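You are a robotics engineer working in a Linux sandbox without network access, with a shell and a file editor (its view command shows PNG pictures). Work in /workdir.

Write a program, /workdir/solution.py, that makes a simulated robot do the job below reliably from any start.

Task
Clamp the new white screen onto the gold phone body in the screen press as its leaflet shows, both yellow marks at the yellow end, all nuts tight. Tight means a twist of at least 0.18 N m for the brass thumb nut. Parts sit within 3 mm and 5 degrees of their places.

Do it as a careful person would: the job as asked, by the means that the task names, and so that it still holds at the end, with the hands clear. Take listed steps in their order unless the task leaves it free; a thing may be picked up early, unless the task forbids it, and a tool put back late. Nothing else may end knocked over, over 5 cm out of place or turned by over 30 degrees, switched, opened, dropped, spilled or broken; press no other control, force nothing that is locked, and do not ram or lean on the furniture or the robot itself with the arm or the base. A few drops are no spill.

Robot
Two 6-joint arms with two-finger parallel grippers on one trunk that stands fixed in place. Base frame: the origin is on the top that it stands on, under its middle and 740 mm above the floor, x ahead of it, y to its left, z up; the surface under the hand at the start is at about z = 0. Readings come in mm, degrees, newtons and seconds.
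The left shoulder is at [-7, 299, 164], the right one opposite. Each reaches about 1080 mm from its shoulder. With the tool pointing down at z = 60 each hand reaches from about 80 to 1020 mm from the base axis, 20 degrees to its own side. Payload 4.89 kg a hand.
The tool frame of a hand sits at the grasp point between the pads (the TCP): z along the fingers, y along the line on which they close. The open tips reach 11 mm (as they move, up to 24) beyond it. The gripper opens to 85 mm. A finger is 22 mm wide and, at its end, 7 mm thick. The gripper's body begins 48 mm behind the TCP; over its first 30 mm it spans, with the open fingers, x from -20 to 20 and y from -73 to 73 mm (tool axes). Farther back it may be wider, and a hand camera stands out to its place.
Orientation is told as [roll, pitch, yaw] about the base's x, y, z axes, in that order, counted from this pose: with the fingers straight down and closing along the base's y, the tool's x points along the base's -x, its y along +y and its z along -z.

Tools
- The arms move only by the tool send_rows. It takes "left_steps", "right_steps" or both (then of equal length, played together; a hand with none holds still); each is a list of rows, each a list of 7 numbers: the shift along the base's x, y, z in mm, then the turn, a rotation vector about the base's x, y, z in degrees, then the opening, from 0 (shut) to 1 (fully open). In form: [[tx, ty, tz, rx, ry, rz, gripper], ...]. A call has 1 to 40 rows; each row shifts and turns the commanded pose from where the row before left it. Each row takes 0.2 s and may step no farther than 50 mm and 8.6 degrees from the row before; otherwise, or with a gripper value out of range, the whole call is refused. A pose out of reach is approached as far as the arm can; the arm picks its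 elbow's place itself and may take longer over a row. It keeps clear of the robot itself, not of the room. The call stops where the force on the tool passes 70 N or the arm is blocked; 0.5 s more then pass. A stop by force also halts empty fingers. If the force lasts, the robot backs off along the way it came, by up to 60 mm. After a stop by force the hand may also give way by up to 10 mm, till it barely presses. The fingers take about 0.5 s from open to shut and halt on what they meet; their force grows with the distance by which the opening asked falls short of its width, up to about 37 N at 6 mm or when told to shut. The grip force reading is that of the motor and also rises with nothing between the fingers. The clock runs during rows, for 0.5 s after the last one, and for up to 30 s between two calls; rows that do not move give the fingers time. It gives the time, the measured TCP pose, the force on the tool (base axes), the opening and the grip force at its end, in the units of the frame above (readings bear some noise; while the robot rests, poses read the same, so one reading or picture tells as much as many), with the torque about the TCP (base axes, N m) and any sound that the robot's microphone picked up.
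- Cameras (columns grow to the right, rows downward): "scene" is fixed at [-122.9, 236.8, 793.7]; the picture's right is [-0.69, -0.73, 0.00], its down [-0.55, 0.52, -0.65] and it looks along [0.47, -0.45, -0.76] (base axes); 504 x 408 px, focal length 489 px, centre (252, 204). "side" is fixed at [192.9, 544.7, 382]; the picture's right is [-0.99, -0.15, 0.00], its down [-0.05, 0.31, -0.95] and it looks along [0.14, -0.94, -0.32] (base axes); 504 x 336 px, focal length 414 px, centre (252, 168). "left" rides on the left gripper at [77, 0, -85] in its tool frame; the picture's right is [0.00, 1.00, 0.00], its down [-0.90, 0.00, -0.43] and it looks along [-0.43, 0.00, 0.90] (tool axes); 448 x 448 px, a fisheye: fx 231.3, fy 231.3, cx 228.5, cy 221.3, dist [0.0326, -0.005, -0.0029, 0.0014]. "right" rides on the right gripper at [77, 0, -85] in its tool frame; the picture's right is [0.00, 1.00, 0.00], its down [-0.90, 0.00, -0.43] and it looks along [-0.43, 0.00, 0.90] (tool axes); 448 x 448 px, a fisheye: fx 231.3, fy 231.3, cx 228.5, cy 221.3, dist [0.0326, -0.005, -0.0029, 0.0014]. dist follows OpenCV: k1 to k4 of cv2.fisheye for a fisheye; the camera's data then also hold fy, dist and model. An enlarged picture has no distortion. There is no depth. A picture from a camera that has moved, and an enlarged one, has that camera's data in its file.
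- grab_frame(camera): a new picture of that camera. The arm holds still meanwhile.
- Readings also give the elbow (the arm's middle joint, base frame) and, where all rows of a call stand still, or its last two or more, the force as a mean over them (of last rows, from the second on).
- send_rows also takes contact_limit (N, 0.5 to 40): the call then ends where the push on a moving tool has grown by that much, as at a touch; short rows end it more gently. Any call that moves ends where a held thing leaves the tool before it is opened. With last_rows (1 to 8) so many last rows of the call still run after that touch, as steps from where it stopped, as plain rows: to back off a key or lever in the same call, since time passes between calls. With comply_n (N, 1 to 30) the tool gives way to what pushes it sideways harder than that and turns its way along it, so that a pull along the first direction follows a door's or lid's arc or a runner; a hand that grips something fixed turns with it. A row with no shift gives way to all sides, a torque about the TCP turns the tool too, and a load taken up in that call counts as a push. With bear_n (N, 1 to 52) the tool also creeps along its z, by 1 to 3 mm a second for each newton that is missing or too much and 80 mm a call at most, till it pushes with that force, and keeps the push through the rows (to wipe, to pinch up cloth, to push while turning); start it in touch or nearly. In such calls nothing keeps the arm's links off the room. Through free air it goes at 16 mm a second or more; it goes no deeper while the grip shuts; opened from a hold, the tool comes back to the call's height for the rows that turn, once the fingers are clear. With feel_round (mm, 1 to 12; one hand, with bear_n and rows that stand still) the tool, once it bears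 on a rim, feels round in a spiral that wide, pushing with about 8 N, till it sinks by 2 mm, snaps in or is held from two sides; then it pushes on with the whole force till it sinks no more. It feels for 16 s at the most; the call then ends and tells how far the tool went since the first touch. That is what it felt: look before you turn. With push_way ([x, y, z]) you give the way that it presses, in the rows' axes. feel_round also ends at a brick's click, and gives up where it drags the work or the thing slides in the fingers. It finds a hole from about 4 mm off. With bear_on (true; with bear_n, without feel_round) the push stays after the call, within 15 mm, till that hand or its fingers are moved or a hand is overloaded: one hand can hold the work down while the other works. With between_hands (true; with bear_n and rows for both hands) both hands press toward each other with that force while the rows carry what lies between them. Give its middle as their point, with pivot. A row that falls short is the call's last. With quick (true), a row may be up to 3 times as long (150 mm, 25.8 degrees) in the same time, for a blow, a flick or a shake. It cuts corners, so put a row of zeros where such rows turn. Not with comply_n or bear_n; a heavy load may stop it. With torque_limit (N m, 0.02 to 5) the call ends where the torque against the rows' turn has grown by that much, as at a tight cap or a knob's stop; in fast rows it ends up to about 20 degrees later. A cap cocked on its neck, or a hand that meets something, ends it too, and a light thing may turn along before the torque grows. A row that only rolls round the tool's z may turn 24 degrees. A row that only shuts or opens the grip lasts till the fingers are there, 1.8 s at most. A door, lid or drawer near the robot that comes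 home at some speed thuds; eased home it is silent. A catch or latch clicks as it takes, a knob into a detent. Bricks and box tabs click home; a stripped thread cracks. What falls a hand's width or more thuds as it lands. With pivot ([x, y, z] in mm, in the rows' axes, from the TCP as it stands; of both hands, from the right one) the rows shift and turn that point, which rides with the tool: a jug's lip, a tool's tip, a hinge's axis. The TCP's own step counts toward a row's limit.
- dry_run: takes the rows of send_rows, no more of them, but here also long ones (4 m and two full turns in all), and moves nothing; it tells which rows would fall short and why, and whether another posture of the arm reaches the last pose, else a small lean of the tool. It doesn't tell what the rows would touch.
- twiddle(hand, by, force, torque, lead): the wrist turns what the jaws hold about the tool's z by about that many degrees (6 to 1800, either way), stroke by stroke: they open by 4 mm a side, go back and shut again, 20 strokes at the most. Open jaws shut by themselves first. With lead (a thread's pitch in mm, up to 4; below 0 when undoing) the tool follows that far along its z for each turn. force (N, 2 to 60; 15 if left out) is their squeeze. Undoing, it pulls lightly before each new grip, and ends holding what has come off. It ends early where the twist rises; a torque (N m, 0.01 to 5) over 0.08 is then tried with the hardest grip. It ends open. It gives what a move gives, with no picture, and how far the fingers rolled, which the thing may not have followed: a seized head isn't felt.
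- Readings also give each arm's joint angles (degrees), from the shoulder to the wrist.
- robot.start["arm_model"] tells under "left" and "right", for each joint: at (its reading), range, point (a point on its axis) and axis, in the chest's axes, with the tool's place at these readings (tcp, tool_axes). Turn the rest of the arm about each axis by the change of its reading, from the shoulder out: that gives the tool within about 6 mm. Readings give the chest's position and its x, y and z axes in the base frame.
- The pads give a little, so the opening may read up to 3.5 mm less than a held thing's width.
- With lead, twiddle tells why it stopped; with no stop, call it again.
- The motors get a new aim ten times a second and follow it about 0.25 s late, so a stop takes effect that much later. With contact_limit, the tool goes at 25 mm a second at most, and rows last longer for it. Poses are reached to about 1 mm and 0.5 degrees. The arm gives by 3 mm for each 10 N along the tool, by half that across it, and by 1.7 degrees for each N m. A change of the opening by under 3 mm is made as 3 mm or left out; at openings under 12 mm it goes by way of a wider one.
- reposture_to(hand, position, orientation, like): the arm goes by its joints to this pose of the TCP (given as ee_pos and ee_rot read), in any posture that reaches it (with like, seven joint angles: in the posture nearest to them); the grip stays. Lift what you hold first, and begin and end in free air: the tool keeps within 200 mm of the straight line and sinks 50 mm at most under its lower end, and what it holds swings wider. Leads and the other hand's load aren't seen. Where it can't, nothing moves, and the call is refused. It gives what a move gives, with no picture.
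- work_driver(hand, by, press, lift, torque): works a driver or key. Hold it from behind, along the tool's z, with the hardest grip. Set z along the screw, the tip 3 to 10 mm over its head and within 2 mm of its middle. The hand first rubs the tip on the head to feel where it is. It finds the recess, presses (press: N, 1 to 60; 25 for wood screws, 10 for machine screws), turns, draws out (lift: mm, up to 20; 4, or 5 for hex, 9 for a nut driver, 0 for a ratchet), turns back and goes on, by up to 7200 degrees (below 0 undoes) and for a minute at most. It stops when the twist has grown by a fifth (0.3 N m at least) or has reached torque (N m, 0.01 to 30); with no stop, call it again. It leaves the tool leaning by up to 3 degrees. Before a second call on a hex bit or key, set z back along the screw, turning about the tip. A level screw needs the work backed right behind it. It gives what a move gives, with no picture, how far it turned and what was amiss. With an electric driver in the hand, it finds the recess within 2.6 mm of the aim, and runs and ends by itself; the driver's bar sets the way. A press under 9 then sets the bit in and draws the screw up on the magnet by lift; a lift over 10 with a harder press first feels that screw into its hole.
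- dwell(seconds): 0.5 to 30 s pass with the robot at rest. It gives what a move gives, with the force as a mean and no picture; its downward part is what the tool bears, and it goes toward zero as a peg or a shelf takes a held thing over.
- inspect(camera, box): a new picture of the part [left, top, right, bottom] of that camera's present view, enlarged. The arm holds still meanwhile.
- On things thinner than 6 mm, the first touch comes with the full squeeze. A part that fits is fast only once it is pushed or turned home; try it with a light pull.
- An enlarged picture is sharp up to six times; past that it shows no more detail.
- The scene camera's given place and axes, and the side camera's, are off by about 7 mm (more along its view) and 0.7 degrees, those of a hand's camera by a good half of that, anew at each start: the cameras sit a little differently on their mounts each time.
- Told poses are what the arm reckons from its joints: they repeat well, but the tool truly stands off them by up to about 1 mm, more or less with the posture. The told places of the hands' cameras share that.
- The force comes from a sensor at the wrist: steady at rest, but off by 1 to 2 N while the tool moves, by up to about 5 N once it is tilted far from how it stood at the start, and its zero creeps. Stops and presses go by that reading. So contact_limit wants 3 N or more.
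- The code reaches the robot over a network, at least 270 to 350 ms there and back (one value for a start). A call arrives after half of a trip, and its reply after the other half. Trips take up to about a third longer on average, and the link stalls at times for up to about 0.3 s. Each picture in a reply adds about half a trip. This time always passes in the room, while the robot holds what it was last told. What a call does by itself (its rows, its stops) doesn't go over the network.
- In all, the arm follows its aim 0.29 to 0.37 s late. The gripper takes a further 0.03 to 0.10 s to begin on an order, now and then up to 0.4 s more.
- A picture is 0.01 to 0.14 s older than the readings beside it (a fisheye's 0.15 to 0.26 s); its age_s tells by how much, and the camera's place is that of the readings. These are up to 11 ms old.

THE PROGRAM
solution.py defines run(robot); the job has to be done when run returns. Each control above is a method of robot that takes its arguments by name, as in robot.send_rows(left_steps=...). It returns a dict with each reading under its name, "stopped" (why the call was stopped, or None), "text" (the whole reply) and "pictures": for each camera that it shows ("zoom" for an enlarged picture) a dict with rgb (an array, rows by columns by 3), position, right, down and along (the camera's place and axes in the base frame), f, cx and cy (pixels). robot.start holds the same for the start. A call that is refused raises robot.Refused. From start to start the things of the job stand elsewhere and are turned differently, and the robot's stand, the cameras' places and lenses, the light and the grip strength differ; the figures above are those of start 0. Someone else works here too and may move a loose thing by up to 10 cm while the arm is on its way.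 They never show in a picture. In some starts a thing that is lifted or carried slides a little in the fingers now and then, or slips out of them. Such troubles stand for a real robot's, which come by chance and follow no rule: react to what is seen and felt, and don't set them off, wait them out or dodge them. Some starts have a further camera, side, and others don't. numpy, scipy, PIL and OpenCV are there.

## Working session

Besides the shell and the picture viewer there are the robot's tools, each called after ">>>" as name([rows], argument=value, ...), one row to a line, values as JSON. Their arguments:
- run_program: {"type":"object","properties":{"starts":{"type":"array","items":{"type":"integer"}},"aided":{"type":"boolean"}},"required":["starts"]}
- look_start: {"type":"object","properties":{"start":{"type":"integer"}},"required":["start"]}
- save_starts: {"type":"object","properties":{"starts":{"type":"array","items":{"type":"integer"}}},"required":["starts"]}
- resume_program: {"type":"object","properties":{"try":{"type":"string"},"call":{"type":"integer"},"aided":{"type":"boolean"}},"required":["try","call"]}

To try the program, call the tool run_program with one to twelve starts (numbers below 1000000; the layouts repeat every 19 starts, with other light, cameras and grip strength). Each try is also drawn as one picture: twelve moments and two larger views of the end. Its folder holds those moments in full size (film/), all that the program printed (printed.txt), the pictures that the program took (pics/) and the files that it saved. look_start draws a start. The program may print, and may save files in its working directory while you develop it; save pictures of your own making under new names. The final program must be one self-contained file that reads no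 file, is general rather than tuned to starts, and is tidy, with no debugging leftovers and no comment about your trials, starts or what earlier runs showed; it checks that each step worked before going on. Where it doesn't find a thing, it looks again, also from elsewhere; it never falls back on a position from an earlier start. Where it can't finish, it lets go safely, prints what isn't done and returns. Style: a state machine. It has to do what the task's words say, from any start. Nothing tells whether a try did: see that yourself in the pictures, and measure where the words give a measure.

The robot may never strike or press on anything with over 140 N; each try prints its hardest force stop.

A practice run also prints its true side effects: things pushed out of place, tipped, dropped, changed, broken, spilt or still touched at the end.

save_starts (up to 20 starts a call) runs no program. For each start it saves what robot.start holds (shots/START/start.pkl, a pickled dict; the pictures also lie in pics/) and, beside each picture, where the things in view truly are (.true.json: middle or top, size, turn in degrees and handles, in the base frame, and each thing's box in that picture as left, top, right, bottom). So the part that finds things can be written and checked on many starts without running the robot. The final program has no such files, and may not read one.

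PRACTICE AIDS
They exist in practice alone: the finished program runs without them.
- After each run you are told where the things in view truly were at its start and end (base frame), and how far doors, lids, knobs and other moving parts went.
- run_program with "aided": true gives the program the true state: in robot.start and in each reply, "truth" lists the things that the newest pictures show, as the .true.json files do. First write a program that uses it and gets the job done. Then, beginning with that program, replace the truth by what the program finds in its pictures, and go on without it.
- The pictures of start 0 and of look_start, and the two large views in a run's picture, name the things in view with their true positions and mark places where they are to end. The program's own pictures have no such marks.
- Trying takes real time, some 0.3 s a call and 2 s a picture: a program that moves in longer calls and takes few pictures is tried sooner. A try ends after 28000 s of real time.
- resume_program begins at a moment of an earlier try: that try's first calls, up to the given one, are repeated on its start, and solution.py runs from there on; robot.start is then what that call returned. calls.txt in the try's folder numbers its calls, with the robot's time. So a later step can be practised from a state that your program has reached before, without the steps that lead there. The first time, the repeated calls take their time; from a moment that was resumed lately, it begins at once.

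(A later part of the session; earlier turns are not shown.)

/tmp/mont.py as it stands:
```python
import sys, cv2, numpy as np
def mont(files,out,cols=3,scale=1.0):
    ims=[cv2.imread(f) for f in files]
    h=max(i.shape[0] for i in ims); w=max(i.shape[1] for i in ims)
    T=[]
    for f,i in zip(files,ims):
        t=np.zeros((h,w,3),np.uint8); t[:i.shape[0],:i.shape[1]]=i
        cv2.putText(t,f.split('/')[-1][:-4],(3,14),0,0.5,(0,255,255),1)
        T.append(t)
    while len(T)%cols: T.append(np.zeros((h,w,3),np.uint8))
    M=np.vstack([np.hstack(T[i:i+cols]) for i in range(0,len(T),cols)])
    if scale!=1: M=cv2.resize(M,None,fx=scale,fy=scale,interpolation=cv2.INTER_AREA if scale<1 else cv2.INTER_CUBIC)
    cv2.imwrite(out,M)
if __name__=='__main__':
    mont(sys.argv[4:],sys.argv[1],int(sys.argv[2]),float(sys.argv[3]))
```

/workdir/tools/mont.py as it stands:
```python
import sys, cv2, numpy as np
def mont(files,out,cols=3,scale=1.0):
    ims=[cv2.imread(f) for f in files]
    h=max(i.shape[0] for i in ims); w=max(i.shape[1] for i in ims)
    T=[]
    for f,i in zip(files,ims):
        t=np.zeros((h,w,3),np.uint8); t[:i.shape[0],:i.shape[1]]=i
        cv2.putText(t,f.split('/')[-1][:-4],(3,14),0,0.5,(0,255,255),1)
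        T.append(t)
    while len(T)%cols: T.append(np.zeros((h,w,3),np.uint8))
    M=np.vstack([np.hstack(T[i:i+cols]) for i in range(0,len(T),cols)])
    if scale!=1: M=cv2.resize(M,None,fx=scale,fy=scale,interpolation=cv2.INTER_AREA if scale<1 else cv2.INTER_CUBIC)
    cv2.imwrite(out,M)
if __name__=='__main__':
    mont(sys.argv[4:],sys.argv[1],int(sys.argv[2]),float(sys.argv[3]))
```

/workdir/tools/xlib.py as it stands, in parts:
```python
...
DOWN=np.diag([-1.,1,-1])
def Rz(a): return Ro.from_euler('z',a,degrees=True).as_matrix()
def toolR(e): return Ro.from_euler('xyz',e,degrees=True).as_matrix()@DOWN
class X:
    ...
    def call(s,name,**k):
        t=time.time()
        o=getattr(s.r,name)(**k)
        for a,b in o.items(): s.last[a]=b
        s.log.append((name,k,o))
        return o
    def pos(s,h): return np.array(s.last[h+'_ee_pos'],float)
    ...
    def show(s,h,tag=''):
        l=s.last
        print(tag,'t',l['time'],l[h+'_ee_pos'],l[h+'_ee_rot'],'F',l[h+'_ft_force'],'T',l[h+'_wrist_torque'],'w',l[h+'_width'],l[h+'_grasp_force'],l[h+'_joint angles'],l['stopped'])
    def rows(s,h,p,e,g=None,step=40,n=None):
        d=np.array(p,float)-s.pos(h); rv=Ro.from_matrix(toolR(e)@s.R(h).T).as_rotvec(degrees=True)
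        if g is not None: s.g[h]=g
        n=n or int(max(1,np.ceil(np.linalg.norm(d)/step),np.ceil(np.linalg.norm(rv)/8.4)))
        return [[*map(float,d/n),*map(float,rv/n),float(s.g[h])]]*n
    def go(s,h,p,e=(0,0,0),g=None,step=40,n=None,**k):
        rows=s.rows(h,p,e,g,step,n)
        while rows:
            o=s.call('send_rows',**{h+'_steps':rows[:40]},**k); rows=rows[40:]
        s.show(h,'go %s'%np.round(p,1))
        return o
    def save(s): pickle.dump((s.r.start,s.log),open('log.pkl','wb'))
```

```bash
cd /workdir; d=runs/004_start0/pics; python3 tools/mont.py pics/m.png 4 1 $d/005_right.png $d/009_right.png $d/010_zoom.png $d/014_zoom.png $d/017_zoom.png $d/022_zoom.png $d/006_scene.png $d/007_side.png $d/023_zoom.png $d/025_zoom.png $d/026_zoom.png $d/021_right.png
cat > /tmp/a.py <<'EOF'
import pickle,sys; sys.path.insert(0,'tools')
from xlib import *
st,log=pickle.load(open('runs/004_start0/log.pkl','rb'))
last=st
for n,k,o in log:
    if 'right_ee_pos' in o: last=o
    for c,p in o['pictures'].items():
        if k.get('camera')=='right':
            R=toolR(last['right_ee_rot'])
            print(n,c,np.round(R.T@(p['position']-np.array(last['right_ee_pos'])),2),np.round(R.T@p['along'],4),np.round(R.T@p['right'],4),p['f'],p['cx'],p['cy'],p['age_s'],p['position'],list(o.keys()))
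EOF
python3 /tmp/a.py; cat runs/004_start0/calls.txt | head -24
```

```text
grab_frame right [ 77.25   0.37 -84.97] [-0.431   0.0036  0.9023] [ 5.0e-04  1.0e+00 -3.7e-03] 231.3 228.5 221.3 0.183 [278.8 -58.6 335.9] ['stopped', 'text', 'taken', 'pictures']
grab_frame right [ 77.1    0.96 -85.8 ] [-4.318e-01  8.000e-04  9.020e-01] [ 2.e-04  1.e+00 -7.e-04] 231.3 228.5 221.3 0.176 [279.1 -60.  215.7] ['stopped', 'text', 'taken', 'pictures']
inspect zoom [ 77.1    1.06 -85.8 ] [-4.320e-01  8.000e-04  9.019e-01] [ 2.e-04  1.e+00 -7.e-04] 450.9 225.0 252.0 0.163 [279.1 -59.9 215.7] ['stopped', 'text', '1.95 times; it has an f, cx and cy of its own', 'pictures']
grab_frame right [ 75.65   0.1  -85.9 ] [-0.4295 -0.0017  0.9031] [-0.0017  1.      0.0011] 231.3 228.5 221.3 0.166 [ 357.  -135.8  215.2] ['stopped', 'text', 'taken', 'pictures']
inspect zoom [ 75.65   0.2  -85.9 ] [-0.4296 -0.002   0.9031] [-0.0023  1.      0.0012] 450.9 225.0 252.0 0.166 [ 356.9 -135.8  215.2] ['stopped', 'text', '1.95 times; it has an f, cx and cy of its own', 'pictures']
grab_frame right [ 76.85  -0.95 -85.63] [-4.296e-01 -6.000e-04  9.030e-01] [-1.7e-03  1.0e+00 -3.0e-04] 231.3 228.5 221.3 0.169 [432.  -72.5 215.1] ['stopped', 'text', 'taken', 'pictures']
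inspect zoom [ 76.85  -0.95 -85.63] [-4.296e-01 -7.000e-04  9.030e-01] [-2.3e-03  1.0e+00 -3.0e-04] 450.9 225.0 252.0 0.192 [432.  -72.5 215.1] ['stopped', 'text', '1.95 times; it has an f, cx and cy of its own', 'pictures']
grab_frame right [ 77.9   -0.28 -86.  ] [-0.4299  0.0012  0.9029] [ 2.e-03  1.e+00 -5.e-04] 231.3 228.5 221.3 0.191 [355.7  18.4 215. ] ['stopped', 'text', 'taken', 'pictures']
inspect zoom [ 77.9   -0.28 -86.1 ] [-0.4298  0.0015  0.903 ] [ 2.5e-03  1.0e+00 -5.0e-04] 450.9 225.0 252.0 0.178 [355.7  18.4 215.1] ['stopped', 'text', '1.95 times; it has an f, cx and cy of its own', 'pictures']
1 2.6 s send_rows
2 5.4 s send_rows
3 8.3 s send_rows
4 8.7 s grab_frame
5 9.2 s grab_frame
6 9.7 s grab_frame
7 11.6 s send_rows
8 11.9 s grab_frame
9 12.5 s inspect
10 15.8 s send_rows
11 16.1 s grab_frame
12 16.6 s inspect
13 19.8 s send_rows
14 20.1 s grab_frame
15 20.6 s inspect
16 24.9 s send_rows
17 29.1 s send_rows
18 29.4 s grab_frame
19 29.9 s inspect
20 30.4 s inspect
21 30.9 s inspect
22 31.4 s inspect
23 31.9 s dry_run
24 32.2 s dry_run
```

View /workdir/pics/m.png

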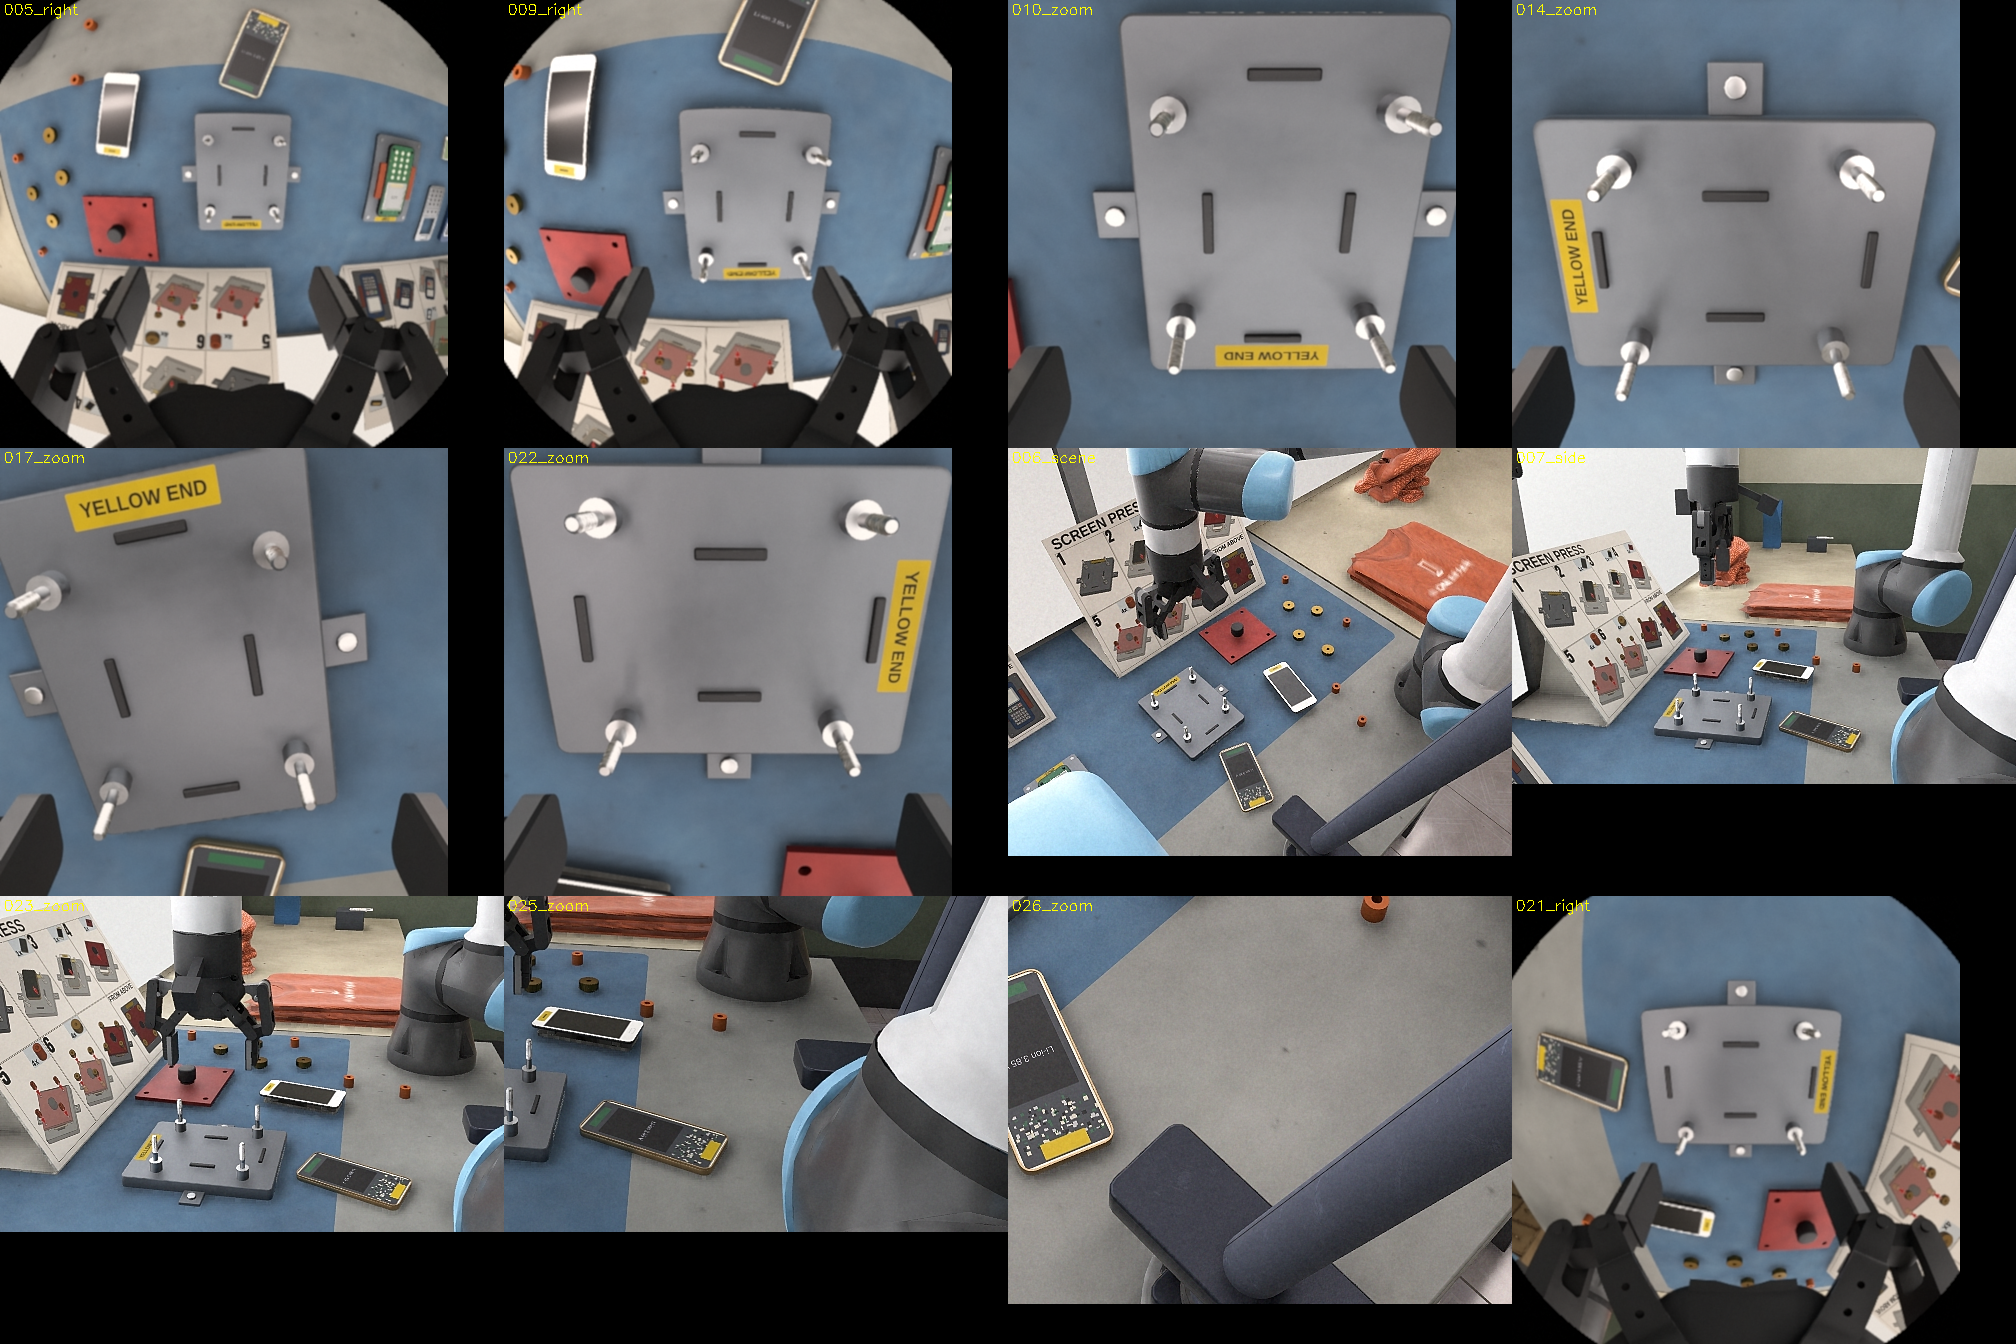

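```bash
cd /workdir; cat >> tools/xlib.py <<'EOF'
CAMP=np.array([77.,0,-85]); CAMR=np.array([[0,1,0],[-.9026,0,-.4305],[-.4305,0,.9026]]).T
def fish(q):
    th=np.arctan2(np.hypot(q[0],q[1]),q[2]); d=th*(1+.0326*th**2-.005*th**4-.0029*th**6+.0014*th**8)
    return np.array([228.5,221.3])+231.3*d*q[:2]/max(1e-9,np.hypot(q[0],q[1]))
def zoom(x,h,P,half):
    q=CAMR.T@(x.R(h).T@(np.array(P,float)-x.pos(h))-CAMP); u=fish(q); r=max(38,231.3*half/np.linalg.norm(q))
    return x.call('inspect',camera=h,box=[int(u[0]-r),int(u[1]-r),int(u[0]-r)+int(2*r),int(u[1]-r)+int(2*r)])
EOF
cat > /tmp/e.py <<'EOF'
def run(robot):
    x=X(robot); h='right'
    x.go('left',[450,300,350])
    x.go(h,[400,-450,300])
    x.go(h,[445+60,-241,100]); zoom(x,h,[445,-241,5],75); zoom(x,h,[445-50,-241-48,5],10)
    x.go(h,[348+60,-336,50]); zoom(x,h,[348,-336,14],15)
    x.go(h,[348,-336,50]); zoom(x,h,[348,-336,14],15)
    x.go(h,[301+60,-443,50]); zoom(x,h,[301,-443,14],15)
    x.go(h,[262+70,-216,80]); zoom(x,h,[262,-216,16],70); zoom(x,h,[320,-225,16],15)
    x.go(h,[184+70,-25,120]); 
    x.go(h,[184+60,-25,80]); zoom(x,h,[184,-25,7],70); zoom(x,h,[240,-40,7],20);  zoom(x,h,[130,-5,7],20)
    x.go(h,[240,-25,120]); 
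    x.go(h,[356,-48,120]); 
    x.go(h,[356,-48,150],[0,-45,0]); zoom(x,h,[408,-96,40],25); zoom(x,h,[408,-2,40],25); zoom(x,h,[356,-48,18],70)
    x.go(h,[356,-48,100]); 
    for i in range(2): x.go(h,[356,-48,100])
    for d in ([.2,0,0],[.2,0,0],[.2,0,0],[-.2,0,0],[-.2,0,0],[-.5,0,0],[0,.3,0],[0,.3,0],[0,-.3,0],[0,-.3,0],[0,0,.3],[0,0,-.3],[0,0,0],[0,0,-5],[0,0,-5],[0,0,10],[0,0,0]):
        x.call('send_rows',right_steps=[d+[0,0,0,1]]); x.show(h,str(d))
    x.call('dwell',seconds=2); x.show(h,'dwell')
    for d in ([20,0,0],[-20,0,0],[-20,0,0],[20,0,0],[0,20,0],[0,-20,0],[0,-20,0],[0,20,0]):
        x.call('send_rows',right_steps=[d+[0,0,0,1]]); x.show(h,str(d))
        x.call('dwell',seconds=0.5); x.show(h,'   dwell')
    x.save()
EOF
cat tools/xlib.py /tmp/e.py > solution.py
```

```text
(no output)
```

>>> run_program(starts=[0], aided=true)

```text
start 0: the program ran to its end; ended at 77 s after 62 calls; force stops 0; side effects: none; picture: runs/005_start0/film.png
truly, at the start (base frame, mm): gold phone body middle [184.0, -25.0, 4.0], turned 69.0 degrees; new white screen middle [262.0, -216.0, 15.0], turned -102.0 degrees; red pressure plate middle [445.0, -241.0, 17.0], turned -3.0 degrees; orange buffer middle [113.0, -260.0, 8.0], turned 50.0 degrees; orange buffer middle [301.0, -443.0, 8.0], turned -139.0 degrees; orange buffer middle [499.0, -448.0, 8.0], turned -133.0 degrees; orange buffer middle [198.0, -284.0, 8.0], turned -59.0 degrees; brass thumb nut middle [275.0, -348.0, 7.0], turned 87.0 degrees; brass thumb nut middle [371.0, -421.0, 7.0], turned 67.0 degrees; brass thumb nut middle [348.0, -336.0, 7.0], turned 21.0 degrees; brass thumb nut middle [427.0, -385.0, 7.0], turned -118.0 degrees; screen press leaflet middle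 [619.0, -195.0, 133.0], turned -90.0 degrees; folded orange t-shirt middle [270.0, -712.0, 29.0], turned -89.0 degrees; folded orange t-shirt middle [277.0, -709.0, 9.0], turned -91.0 degrees; rear housing middle [356.0, 220.0, 14.0], turned -90.0 degrees; bar phone leaflet middle [620.0, 365.0, 133.0], turned -90.0 degrees
truly, at the end (base frame, mm): gold phone body middle [184.0, -25.0, 4.0], turned 69.0 degrees; new white screen middle [262.0, -216.0, 15.0], turned -102.0 degrees; red pressure plate middle [445.0, -241.0, 17.0], turned -3.0 degrees; orange buffer middle [113.0, -260.0, 8.0], turned 50.0 degrees; orange buffer middle [301.0, -443.0, 8.0], turned -139.0 degrees; orange buffer middle [499.0, -448.0, 8.0], turned -133.0 degrees; orange buffer middle [198.0, -284.0, 8.0], turned -59.0 degrees; brass thumb nut middle [275.0, -348.0, 7.0], turned 87.0 degrees; brass thumb nut middle [371.0, -421.0, 7.0], turned 67.0 degrees; brass thumb nut middle [348.0, -336.0, 7.0], turned 21.0 degrees; brass thumb nut middle [427.0, -385.0, 7.0], turned -118.0 degrees; screen rest middle [262.0, -216.0, 7.0], turned -102.0 degrees; rear housing middle [356.0, 220.0, 14.0], turned -90.0 degrees; screen press leaflet middle [619.0, -195.0, 133.0], turned -90.0 degrees; bar phone leaflet middle [620.0, 365.0, 133.0], turned -90.0 degrees; steel inner frame middle [416.0, 345.0, 4.0], turned -90.0 degrees
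t 58.4 [375.9, -48.7, 100.0] [0.0, 0.3, -0.4] F [-0.7, 0.2, -0.3] T [-0.05, -0.1, 0.0] w 85.2 0.1 [33.6, 8.3, 0.0, 119.8, 127.8, 89.8, 33.9] None
   dwell t 59.7 [375.8, -48.6, 100.0] [0.0, 0.3, -0.4] F [-0.9, 0.5, -0.2] T [-0.08, -0.13, 0.0] w 85.2 0.0 [33.6, 8.3, 0.0, 119.9, 127.9, 89.9, 34.0] None
[-20, 0, 0] t 60.9 [355.8, -48.8, 100.1] [0.0, 0.2, -0.4] F [0.2, -0.8, -0.6] T [0.13, 0.04, 0.0] w 85.2 0.0 [35.0, 6.6, 0.0, 121.9, 128.3, 89.9, 35.4] None
   dwell t 62.2 [355.8, -48.9, 100.1] [0.0, 0.3, -0.4] F [0.3, -0.9, -0.5] T [0.14, 0.04, 0.0] w 85.2 0.1 [35.0, 6.6, 0.0, 121.8, 128.2, 89.9, 35.3] None
[-20, 0, 0] t 63.4 [335.6, -48.2, 99.8] [0.0, 0.2, -0.4] F [-0.2, -0.3, 0.2] T [0.06, -0.03, -0.01] w 85.2 0.1 [36.6, 5.1, 0.0, 123.6, 128.6, 89.9, 36.9] None
   dwell t 64.7 [335.7, -48.1, 99.9] [0.0, 0.3, -0.4] F [0.2, 0.1, 0.3] T [0.01, 0.02, -0.01] w 85.2 0.1 [36.5, 5.1, 0.0, 123.5, 128.5, 89.8, 36.9] None
[20, 0, 0] t 65.9 [355.8, -48.4, 100.1] [0.0, 0.3, -0.4] F [-0.9, 0.0, -0.4] T [-0.01, -0.14, 0.0] w 85.2 0.1 [35.0, 6.7, 0.0, 121.7, 128.1, 89.8, 35.3] None
   dwell t 67.2 [356.0, -48.4, 100.2] [0.0, 0.3, -0.4] F [-1.0, 0.0, -0.1] T [0.0, -0.14, 0.01] w 85.2 0.1 [35.0, 6.7, 0.0, 121.7, 128.2, 89.9, 35.4] None
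[0, 20, 0] t 68.4 [355.6, -28.5, 100.0] [-0.1, 0.3, -0.4] F [-1.2, -0.7, -0.5] T [0.12, -0.18, 0.01] w 85.2 0.0 [37.1, 8.7, 0.0, 119.3, 127.8, 89.9, 37.4] None
   dwell t 69.8 [355.6, -28.6, 100.1] [0.0, 0.3, -0.4] F [-1.0, -0.6, -0.6] T [0.11, -0.15, 0.01] w 85.2 0.1 [37.0, 8.6, 0.0, 119.4, 127.9, 89.8, 37.4] None
[0, -20, 0] t 70.9 [355.7, -48.5, 100.1] [0.1, 0.2, -0.4] F [-0.4, 0.1, -0.1] T [-0.01, -0.06, 0.0] w 85.2 0.0 [35.0, 6.6, 0.0, 121.9, 128.3, 89.8, 35.4] None
   dwell t 72.2 [355.8, -48.5, 100.0] [0.0, 0.3, -0.4] F [-0.6, 0.7, -0.1] T [-0.1, -0.08, 0.0] w 85.2 0.0 [35.0, 6.7, 0.0, 121.8, 128.2, 89.9, 35.4] None
[0, -20, 0] t 73.4 [355.8, -67.9, 100.5] [0.1, 0.2, -0.4] F [-0.5, 0.5, -0.3] T [-0.07, -0.07, 0.0] w 85.2 0.0 [32.9, 4.6, 0.0, 124.1, 128.5, 89.8, 33.3] None
   dwell t 74.7 [355.7, -67.9, 100.3] [0.0, 0.3, -0.4] F [-0.2, 0.9, -0.4] T [-0.12, -0.01, 0.0] w 85.2 0.1 [33.0, 4.6, 0.0, 124.0, 128.5, 89.9, 33.3] None
[0, 20, 0] t 75.9 [355.7, -48.3, 100.1] [-0.1, 0.3, -0.4] F [-0.2, 0.0, -0.1] T [0.01, -0.03, -0.01] w 85.2 0.1 [35.1, 6.7, 0.0, 121.7, 128.1, 89.9, 35.5] None
   dwell t 77.2 [355.7, -48.3, 100.1] [0.0, 0.3, -0.4] F [0.3, -0.3, -0.2] T [0.05, 0.05, -0.01] w 85.2 0.1 [35.0, 6.7, 0.0, 121.8, 128.2, 89.9, 35.4] None
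```

```bash
cd /workdir; d=$(ls -d runs/* | tail -1); cut -c1-100 $d/printed.txt; python3 tools/mont.py pics/m.png 4 1 $d/pics/*zoom.png
```

```text
go [450 300 350] t 2.6 [449.9, 299.7, 349.7] [-0.1, 0.0, 0.1] F [0.1, -0.4, 0.4] T [0.06, 0.01, -0.0
go [ 400 -450  300] t 5.4 [400.1, -449.4, 300.1] [-0.1, 0.1, -0.1] F [-0.3, -0.1, -0.1] T [0.02, -0.
go [ 505 -241  100] t 8.0 [504.2, -241.5, 100.3] [-0.1, 0.2, -0.1] F [-1.4, 0.1, 0.1] T [-0.01, -0.2
go [ 408 -336   50] t 10.7 [408.8, -336.2, 49.9] [0.3, -0.1, -0.1] F [-0.6, 0.2, -0.5] T [-0.03, -0.
go [ 348 -336   50] t 12.6 [347.8, -335.5, 49.9] [-0.2, -0.5, 0.3] F [0.6, -0.2, 0.0] T [0.04, 0.09,
go [ 361 -443   50] t 14.9 [361.4, -443.4, 49.9] [0.2, 0.3, 0.0] F [-0.3, 0.1, -0.6] T [-0.02, -0.04
go [ 332 -216   80] t 17.6 [331.9, -215.8, 80.0] [-0.4, 0.0, -0.1] F [-0.6, -0.2, -0.5] T [0.03, -0.
go [254 -25 120] t 20.7 [253.4, -25.5, 119.9] [0.2, 0.1, -0.1] F [-0.2, -0.1, -1.0] T [0.02, -0.01, 
go [244 -25  80] t 22.1 [244.0, -24.9, 80.4] [0.0, -0.2, -0.1] F [-0.3, 0.8, 0.5] T [-0.09, -0.05, 0
go [240 -25 120] t 24.8 [240.3, -25.2, 120.1] [0.1, -0.2, 0.4] F [-0.2, 0.5, -0.8] T [-0.07, -0.02, 
go [356 -48 120] t 26.3 [356.5, -48.3, 119.9] [0.0, 0.8, -0.1] F [0.3, -0.9, -0.1] T [0.13, 0.03, 0.
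go [356 -48 150] t 28.5 [355.3, -47.7, 149.8] [0.2, -45.4, -0.1] F [0.5, 0.5, -2.6] T [-0.04, -0.2, 
go [356 -48 100] t 32.1 [356.4, -48.2, 99.8] [-0.4, 0.0, 0.1] F [-0.2, 0.3, -0.1] T [-0.04, -0.03, 0
go [356 -48 100] t 33.3 [356.0, -47.3, 100.1] [0.3, 0.0, 0.1] F [-1.1, 0.4, -0.2] T [-0.04, -0.16, 0
go [356 -48 100] t 34.5 [356.0, -47.4, 100.0] [0.3, 0.0, 0.1] F [-0.9, 0.3, 0.1] T [-0.04, -0.13, 0.
[0.2, 0, 0] t 35.7 [356.2, -48.3, 100.0] [0.3, 0.0, 0.1] F [-0.2, 0.3, 0.1] T [-0.03, -0.02, 0.01] w
[0.2, 0, 0] t 36.8 [356.2, -48.3, 100.0] [0.3, 0.0, 0.1] F [-0.4, -0.2, 0.2] T [0.03, -0.05, 0.01] w
[0.2, 0, 0] t 38.0 [356.2, -48.3, 100.0] [0.3, 0.0, 0.1] F [-0.3, -0.3, 0.0] T [0.04, -0.03, 0.0] w 
[-0.2, 0, 0] t 39.2 [356.2, -48.3, 100.0] [0.3, 0.0, 0.1] F [-0.4, 0.1, -0.2] T [0.0, -0.05, 0.0] w 
[-0.2, 0, 0] t 40.3 [356.2, -48.3, 100.0] [0.3, 0.0, 0.1] F [-0.3, 0.0, 0.0] T [0.01, -0.04, 0.01] w
[-0.5, 0, 0] t 41.5 [355.4, -48.3, 99.9] [0.3, 0.0, 0.1] F [-0.2, 0.1, 0.1] T [0.0, -0.04, 0.0] w 85
[0, 0.3, 0] t 42.6 [355.5, -48.3, 99.9] [0.3, 0.0, 0.1] F [-0.2, 0.3, 0.1] T [-0.04, -0.02, 0.0] w 8
[0, 0.3, 0] t 43.8 [356.1, -47.6, 100.1] [0.3, 0.0, 0.1] F [-0.4, 0.2, -0.3] T [-0.02, -0.06, 0.0] w
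[0, -0.3, 0] t 45.0 [356.2, -47.6, 100.1] [0.3, 0.0, 0.1] F [-0.2, 0.1, 0.0] T [-0.02, -0.04, 0.0] w
[0, -0.3, 0] t 46.1 [355.4, -48.4, 99.9] [0.3, 0.0, 0.1] F [-0.3, 0.1, 0.0] T [-0.01, -0.05, -0.01] 
[0, 0, 0.3] t 47.3 [355.4, -48.4, 99.8] [0.3, 0.0, 0.1] F [0.0, 0.1, -0.2] T [-0.02, -0.01, 0.0] w 8
[0, 0, -0.3] t 48.5 [355.4, -48.4, 99.8] [0.3, 0.0, 0.1] F [-0.1, 0.0, -0.3] T [0.0, -0.02, 0.0] w 8
[0, 0, 0] t 49.6 [355.4, -48.4, 99.8] [0.3, 0.0, 0.1] F [-0.3, 0.0, 0.1] T [0.01, -0.04, 0.0] w 85.2
[0, 0, -5] t 50.8 [355.3, -48.3, 95.4] [0.3, 0.0, 0.1] F [0.0, -0.7, 0.8] T [0.11, -0.01, 0.02] w 85
[0, 0, -5] t 52.0 [355.3, -48.3, 90.6] [0.3, 0.0, 0.1] F [0.0, -0.5, 0.3] T [0.08, 0.0, 0.02] w 85.2
[0, 0, 10] t 53.2 [355.6, -48.3, 99.8] [0.0, 0.2, -0.3] F [-0.7, -0.3, -0.6] T [0.04, -0.09, -0.01] 
[0, 0, 0] t 54.4 [355.6, -48.2, 100.0] [0.0, 0.3, -0.4] F [-0.9, -0.4, -1.0] T [0.04, -0.14, -0.01] 
dwell t 57.2 [355.6, -48.2, 100.0] [0.0, 0.3, -0.4] F [-0.6, -0.1, -0.7] T [0.01, -0.09, 0.0] w 85.2
[20, 0, 0] t 58.4 [375.9, -48.7, 100.0] [0.0, 0.3, -0.4] F [-0.7, 0.2, -0.3] T [-0.05, -0.1, 0.0] w 
   dwell t 59.7 [375.8, -48.6, 100.0] [0.0, 0.3, -0.4] F [-0.9, 0.5, -0.2] T [-0.08, -0.13, 0.0] w 8
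[-20, 0, 0] t 60.9 [355.8, -48.8, 100.1] [0.0, 0.2, -0.4] F [0.2, -0.8, -0.6] T [0.13, 0.04, 0.0] w 
   dwell t 62.2 [355.8, -48.9, 100.1] [0.0, 0.3, -0.4] F [0.3, -0.9, -0.5] T [0.14, 0.04, 0.0] w 85.
[-20, 0, 0] t 63.4 [335.6, -48.2, 99.8] [0.0, 0.2, -0.4] F [-0.2, -0.3, 0.2] T [0.06, -0.03, -0.01] 
   dwell t 64.7 [335.7, -48.1, 99.9] [0.0, 0.3, -0.4] F [0.2, 0.1, 0.3] T [0.01, 0.02, -0.01] w 85.2
[20, 0, 0] t 65.9 [355.8, -48.4, 100.1] [0.0, 0.3, -0.4] F [-0.9, 0.0, -0.4] T [-0.01, -0.14, 0.0] w
   dwell t 67.2 [356.0, -48.4, 100.2] [0.0, 0.3, -0.4] F [-1.0, 0.0, -0.1] T [0.0, -0.14, 0.01] w 85
[0, 20, 0] t 68.4 [355.6, -28.5, 100.0] [-0.1, 0.3, -0.4] F [-1.2, -0.7, -0.5] T [0.12, -0.18, 0.01]
   dwell t 69.8 [355.6, -28.6, 100.1] [0.0, 0.3, -0.4] F [-1.0, -0.6, -0.6] T [0.11, -0.15, 0.01] w 
[0, -20, 0] t 70.9 [355.7, -48.5, 100.1] [0.1, 0.2, -0.4] F [-0.4, 0.1, -0.1] T [-0.01, -0.06, 0.0] 
   dwell t 72.2 [355.8, -48.5, 100.0] [0.0, 0.3, -0.4] F [-0.6, 0.7, -0.1] T [-0.1, -0.08, 0.0] w 85
[0, -20, 0] t 73.4 [355.8, -67.9, 100.5] [0.1, 0.2, -0.4] F [-0.5, 0.5, -0.3] T [-0.07, -0.07, 0.0] 
   dwell t 74.7 [355.7, -67.9, 100.3] [0.0, 0.3, -0.4] F [-0.2, 0.9, -0.4] T [-0.12, -0.01, 0.0] w 8
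[0, 20, 0] t 75.9 [355.7, -48.3, 100.1] [-0.1, 0.3, -0.4] F [-0.2, 0.0, -0.1] T [0.01, -0.03, -0.01]
   dwell t 77.2 [355.7, -48.3, 100.1] [0.0, 0.3, -0.4] F [0.3, -0.3, -0.2] T [0.05, 0.05, -0.01] w 8
```

View /workdir/pics/m.png

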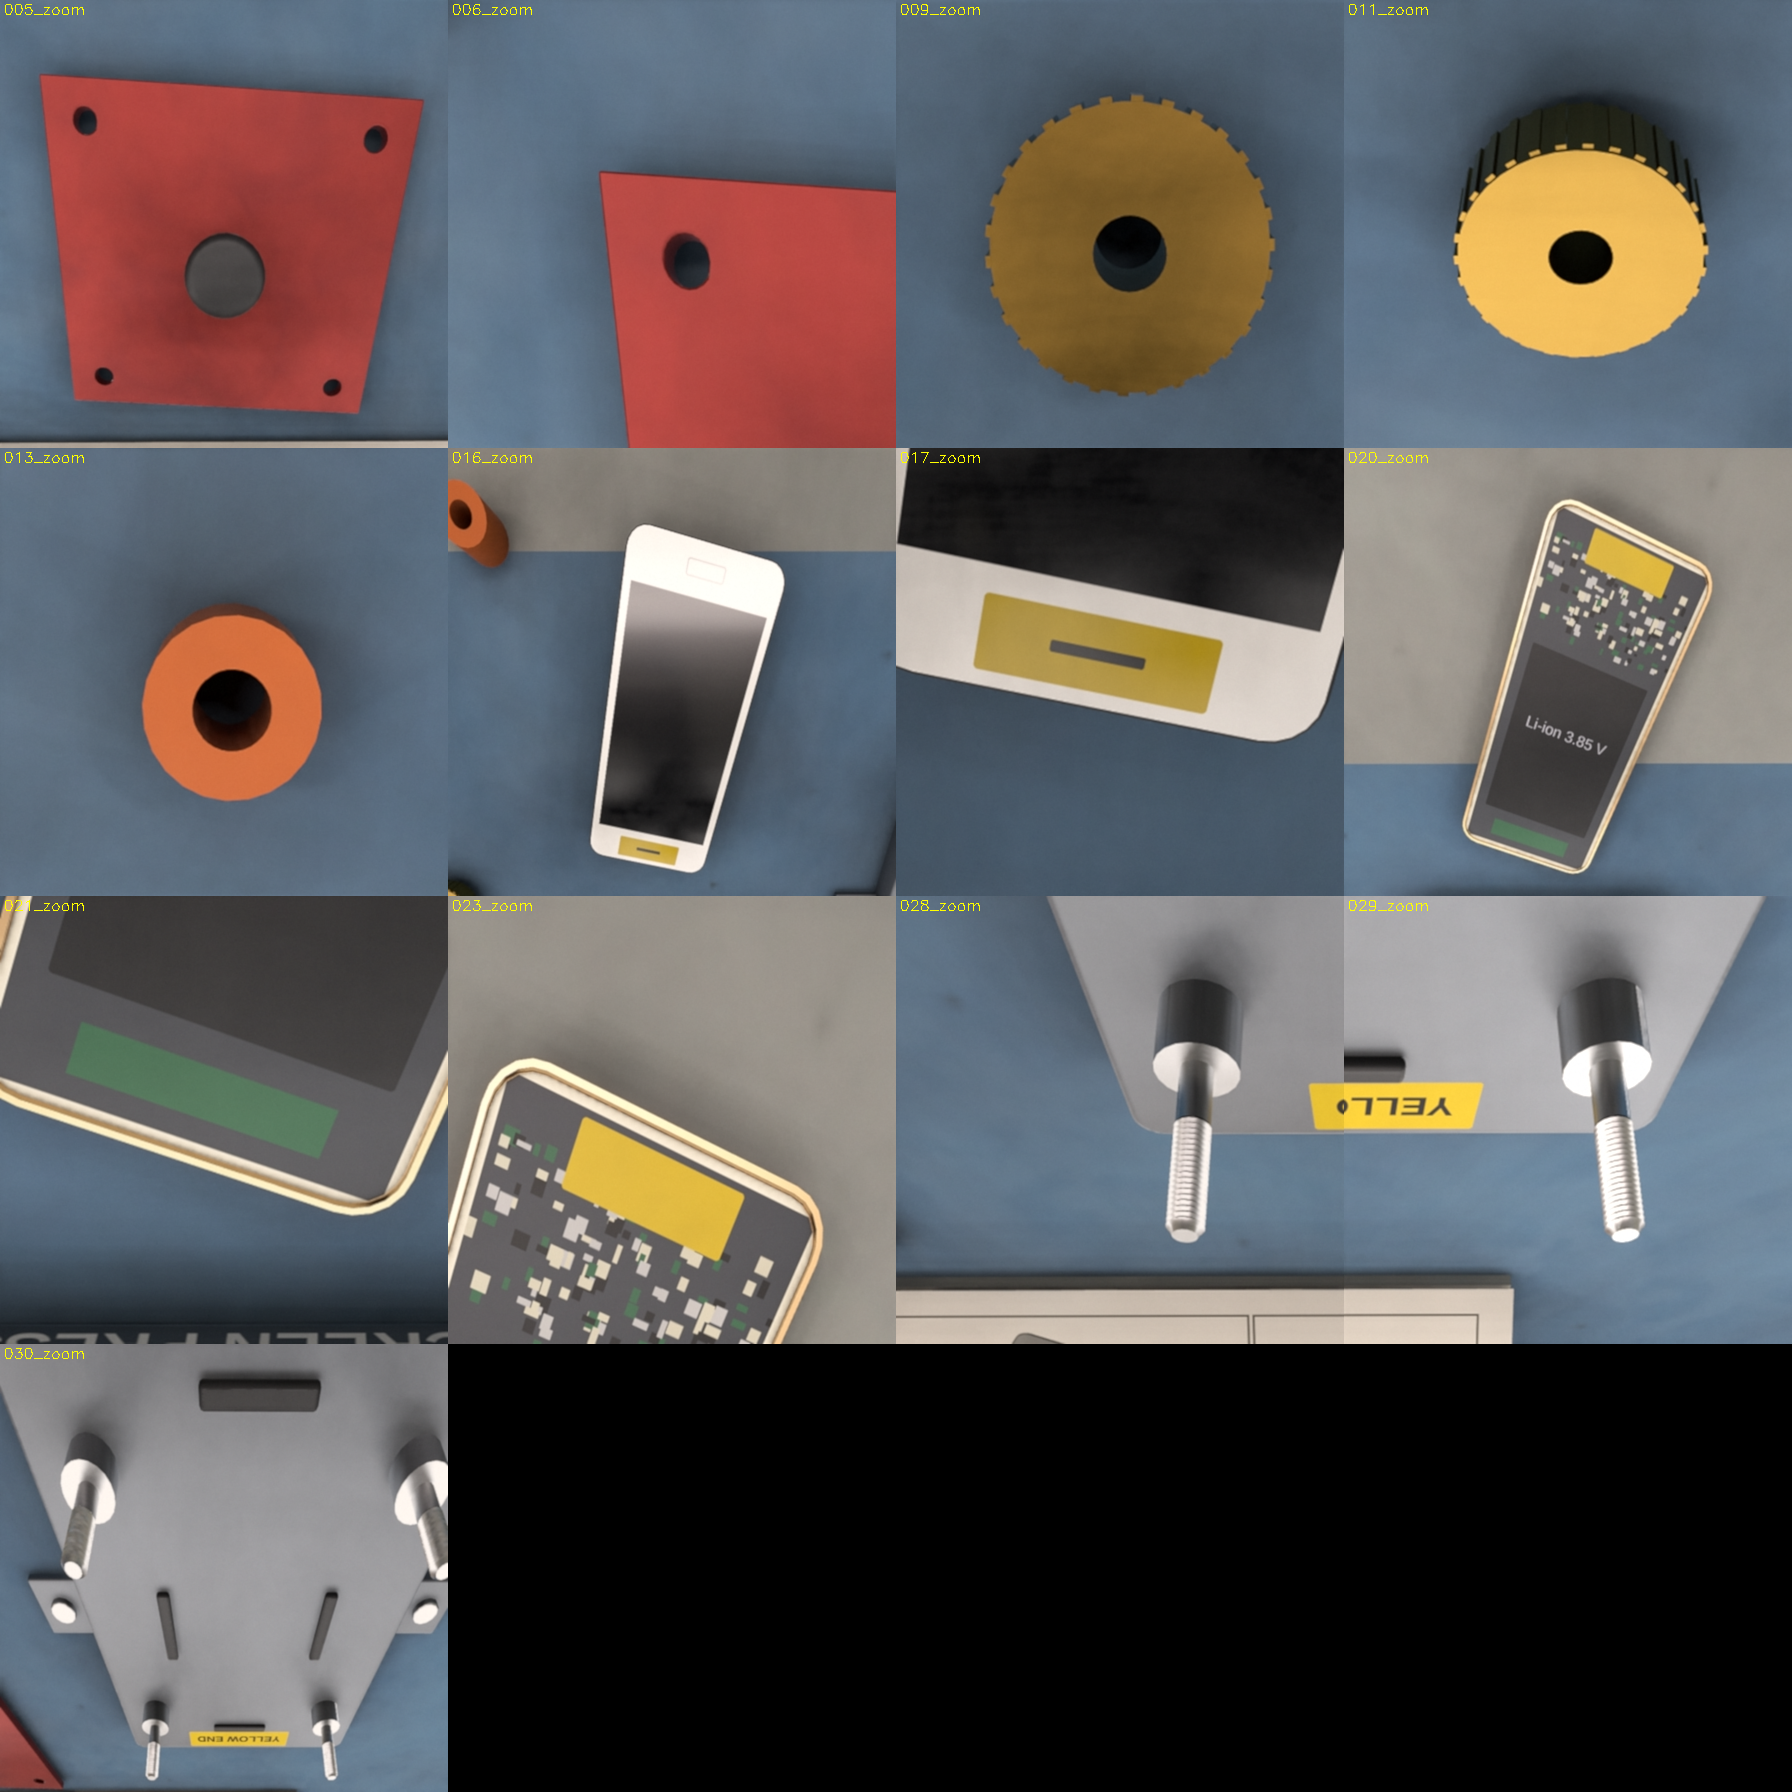

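```bash
cd /workdir; cat > /tmp/ba.py <<'EOF'
import pickle,sys; sys.path.insert(0,'tools')
from xlib import *
from scipy.optimize import least_squares
import cv2
def pics(run):
    st,log=pickle.load(open(f'runs/{run}/log.pkl','rb')); out=[]; last=st
    for n,k,o in log:
        if 'right_ee_pos' in o: last=o
        if n=='inspect' and k['camera']=='right': out.append(o['pictures']['zoom'])
    return out
A=pics('004_start0'); B=pics('005_start0')
P=[A[0],A[1],A[2],A[3],B[12],B[10],B[11]]
off=[(1008,0),(1512,0),(0,448),(504,448),(0,1344),(896,896),(1344,896)]
# studs: a=(+x,-y) b=(+x,+y) c=(-x,-y) d=(-x,+y)
obs={
 'ta':{0:(1174,369),1:(1594,194),2:(275,559),3:(853,772),4:(152,1776),5:(1185,1235)},
 'tb':{0:(1390,369),1:(1621,396),2:(9,610),3:(892,526),4:(332,1776),6:(1625,1235)},
 'tc':{0:(1155,129),1:(1880,196),2:(309,805),3:(604,771),4:(73,1571)},
 'td':{0:(1435,129),1:(1850,396),2:(99,834),3:(572,523)},
 'ca':{0:(1181,327),1:(1613,171),3:(838,735),4:(155,1727),5:(1197,1070)},
 'cb':{0:(1370,327),1:(1634,353),3:(872,520),4:(325,1727),6:(1606,1070)},
 'cc':{0:(1167,115),1:(1857,172),2:(300,765),3:(619,734),4:(88,1492)},
 'r+x':{0:(1273,338),1:(1600,260),2:(150,533),3:(877,629),4:(239,1728)},
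 'r-x':{0:(1284,74),1:(1870,260),2:(211,790),3:(584,629),4:(260,1401)},
 'r-y':{0:(1208,223),1:(1735,196),2:(253,665),3:(729,696),4:(168,1627)},
 'r+y':{0:(1347,223),1:(1735,317),2:(117,688),3:(730,554),4:(323,1627)},
 'lab':{0:(1272,355),1:(1574,258),2:(143,497),3:(904,627),4:(239,1739)},
 'b-y':{0:(1115,216),1:(1735,87),2:(347,642),3:(729,766),4:(63,1611)},
 'b+y':{0:(1436,216),1:(1734,374),2:(33,694),4:(425,1611)},
}
names=list(obs)
def proj(p,X,m):
    Rc=np.array([p['right'],p['down'],p['along']]).T
    # tool frame from the zoom axes unknown: use the base fisheye rotation
    return Rc
def toolRs(run):
    st,log=pickle.load(open(f'runs/{run}/log.pkl','rb')); out=[]; last=st
    for n,k,o in log:
        if 'right_ee_pos' in o: last=o
        if n=='inspect' and k['camera']=='right': out.append((toolR(last['right_ee_rot']),np.array(last['right_ee_pos'])))
    return out
TA=toolRs('004_start0'); TB=toolRs('005_start0'); T=[TA[0],TA[1],TA[2],TA[3],TB[12],TB[10],TB[11]]
for mode in (0,1):
  def res(v):
    m=v[:6]; r=[]
    for i,n in enumerate(names):
        X=v[6+3*i:9+3*i]
        for j,u in obs[n].items():
            p=P[j]; Rt,pt=T[j]
            Rc=np.array([p['right'],p['down'],p['along']]).T
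            Rc=Rt@Ro.from_rotvec(m[3:],degrees=True).as_matrix()@Rt.T@Rc
            c=(p['position'] if mode==0 else pt+Rt@CAMP)+Rt@m[:3]
            q=Rc.T@(X-c)
            r+=list((p['f']*q[:2]/q[2]+[p['cx'],p['cy']]-(np.array(u)-off[j]))/p['f']*450)
    return np.r_[r,m[:3]/20]
  v=np.r_[np.zeros(6),np.tile([356,-48,20],len(names))]
  s=least_squares(res,v); print(mode,s.x[:6].round(2),np.std(s.fun))
  for i,n in enumerate(names): print(n,s.x[6+3*i:9+3*i].round(1),end='; ')
  print()
for p in P: print(p['f'],p['cx'],p['cy'])
EOF
python3 /tmp/ba.py
```

```text
0 [-0.51 -0.62  5.23 -0.1   0.33  0.  ] 0.9061156519757794
ta [407.2 -84.9  56.9]; tb [407.5   7.7  57.1]; tc [306.4 -85.   58.1]; td [306.4   7.7  57.2]; ca [407.2 -85.3  26.6]; cb [409.    7.9  25.4]; cc [306.1 -85.1  27. ]; r+x [421.3 -38.6  15.9]; r-x [292.6 -38.6  17.4]; r-y [356.6 -71.   15.3]; r+y [356.6  -6.3  15.3]; lab [434.5 -38.5  13.5]; b-y [ 356.6 -116.4    6. ]; b+y [357.2  39.3   5.1]; 
1 [ 0.28 -0.31  5.03 -0.07  0.32  0.16] 0.8859486282773893
ta [407.8 -86.3  54.6]; tb [408.3   7.2  54.9]; tc [305.9 -86.2  55.8]; td [306.3   7.5  54.9]; ca [408.  -86.8  23.7]; cb [410.    7.5  22.7]; cc [305.6 -86.4  24.3]; r+x [422.1 -39.6  13.2]; r-x [292.1 -39.3  14.6]; r-y [356.7 -72.2  12.5]; r+y [356.9  -6.7  12.6]; lab [435.5 -39.5  10.7]; b-y [ 356.6 -118.1    3.1]; b+y [357.6  39.3   2.5]; 
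450.9 225.0 252.0
450.9 225.0 252.0
450.9 225.0 252.0
450.9 225.0 252.0
358.5 226.4 502.9
1180.0 535.6 567.2
1186.8 -66.8 567.9
```

```bash
cd /workdir; cat >> tools/xlib.py <<'EOF'
def LR(yaw,lean=0): return Rz(yaw)@Ro.from_euler('y',lean,degrees=True).as_matrix()@DOWN
def dry(x,h,poses):
    p,R=x.pos(h),x.R(h); rows=[]
    for q,Q in poses:
        rows.append([*map(float,np.array(q)-p),*map(float,Ro.from_matrix(Q@R.T).as_rotvec(degrees=True)),0.5]); p,R=np.array(q,float),Q
    return x.r.dry_run(**{h+'_steps':rows})['text']
EOF
cat > /tmp/e.py <<'EOF'
import re
def run(robot):
    x=X(robot); h='right'; B=np.array([60,-420.])
    x.go('left',[350,450,350])
    x.go(h,[420,-420,200])
    def sh(t): 
        return 'ok' if 'every row' in t else re.sub(r'.*fall short: ','',t)[:75]
    for lean in (0,15,30,45):
      for yaw in ((0,-60,-120,60,120) if lean==0 else (0,-40,40)):
        out=[]
        for r in (260,240,225,210,195,180,160,140,120,100,85):
            t=dry(x,h,[([420,-420,200],LR(yaw,lean)),([420,-420,60],LR(yaw,lean)),([60+r,-420,60],LR(yaw,lean)),([60+r,-420,15],LR(yaw,lean))])
            if 'every row' not in t: out.append((r,sh(t))); break
        print('lean',lean,'yaw',yaw,out)
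    for z in (100,150,200,300):
        print(z,sh(dry(x,h,[([420,-420,z],LR(0)),([160,-420,z],LR(0))])))
    x.go(h,[300,-150,200])
    for z in (20,100,200,300):
      for yaw in (0,90):
        print('pole',z,yaw,sh(dry(x,h,[([300,0,z],LR(yaw)),([0,0,z],LR(yaw))])), '|', sh(dry(x,h,[([300,-200,z],LR(yaw)),([40,-150,z],LR(yaw)),([40,0,z],LR(yaw))])))
    x.go(h,[420,-420,300])
    x.go(h,[300,-750,350],[0,0,-50])
    x.call('grab_frame',camera='right')
    x.go(h,[0,-820,350],[0,0,-100])
    x.call('grab_frame',camera='right')
    def lefts():
      for t in ([165,-400],[171,-421],[189,-443],[219,-440],[247,-448],[137,-341],[99,-297],[153,-273],[226,-428],[205,-444],[176,-255],[229,-363]):
        print(t,[sh(dry(x,'left',[([300,-150,150],LR(yaw)),(t+[100],LR(yaw)),(t+[15],LR(yaw))]))[-62:] for yaw in (-90,-160,20)])
    lefts()
    x.go(h,[-200,-750,350],[0,0,-130])
    x.call('grab_frame',camera='right')
    x.call('grab_frame',camera='scene')
    lefts()
    x.go('left',[350,0,350],[0,0,-90])
    x.go('left',[250,-100,350],[0,0,-100])
    x.call('grab_frame',camera='left')
    x.go('left',[250,-100,350],[0,0,-170])
    x.call('grab_frame',camera='left')
    x.go('left',[250,0,180],[0,0,0])
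    x.call('inspect',camera='side',box=[150,0,450,200])
    x.go('left',[250,0,180],[0,0,-90])
    x.call('inspect',camera='side',box=[150,0,450,200])
    x.save()
EOF
cat tools/xlib.py /tmp/e.py > solution.py
```

```text
(no output)
```

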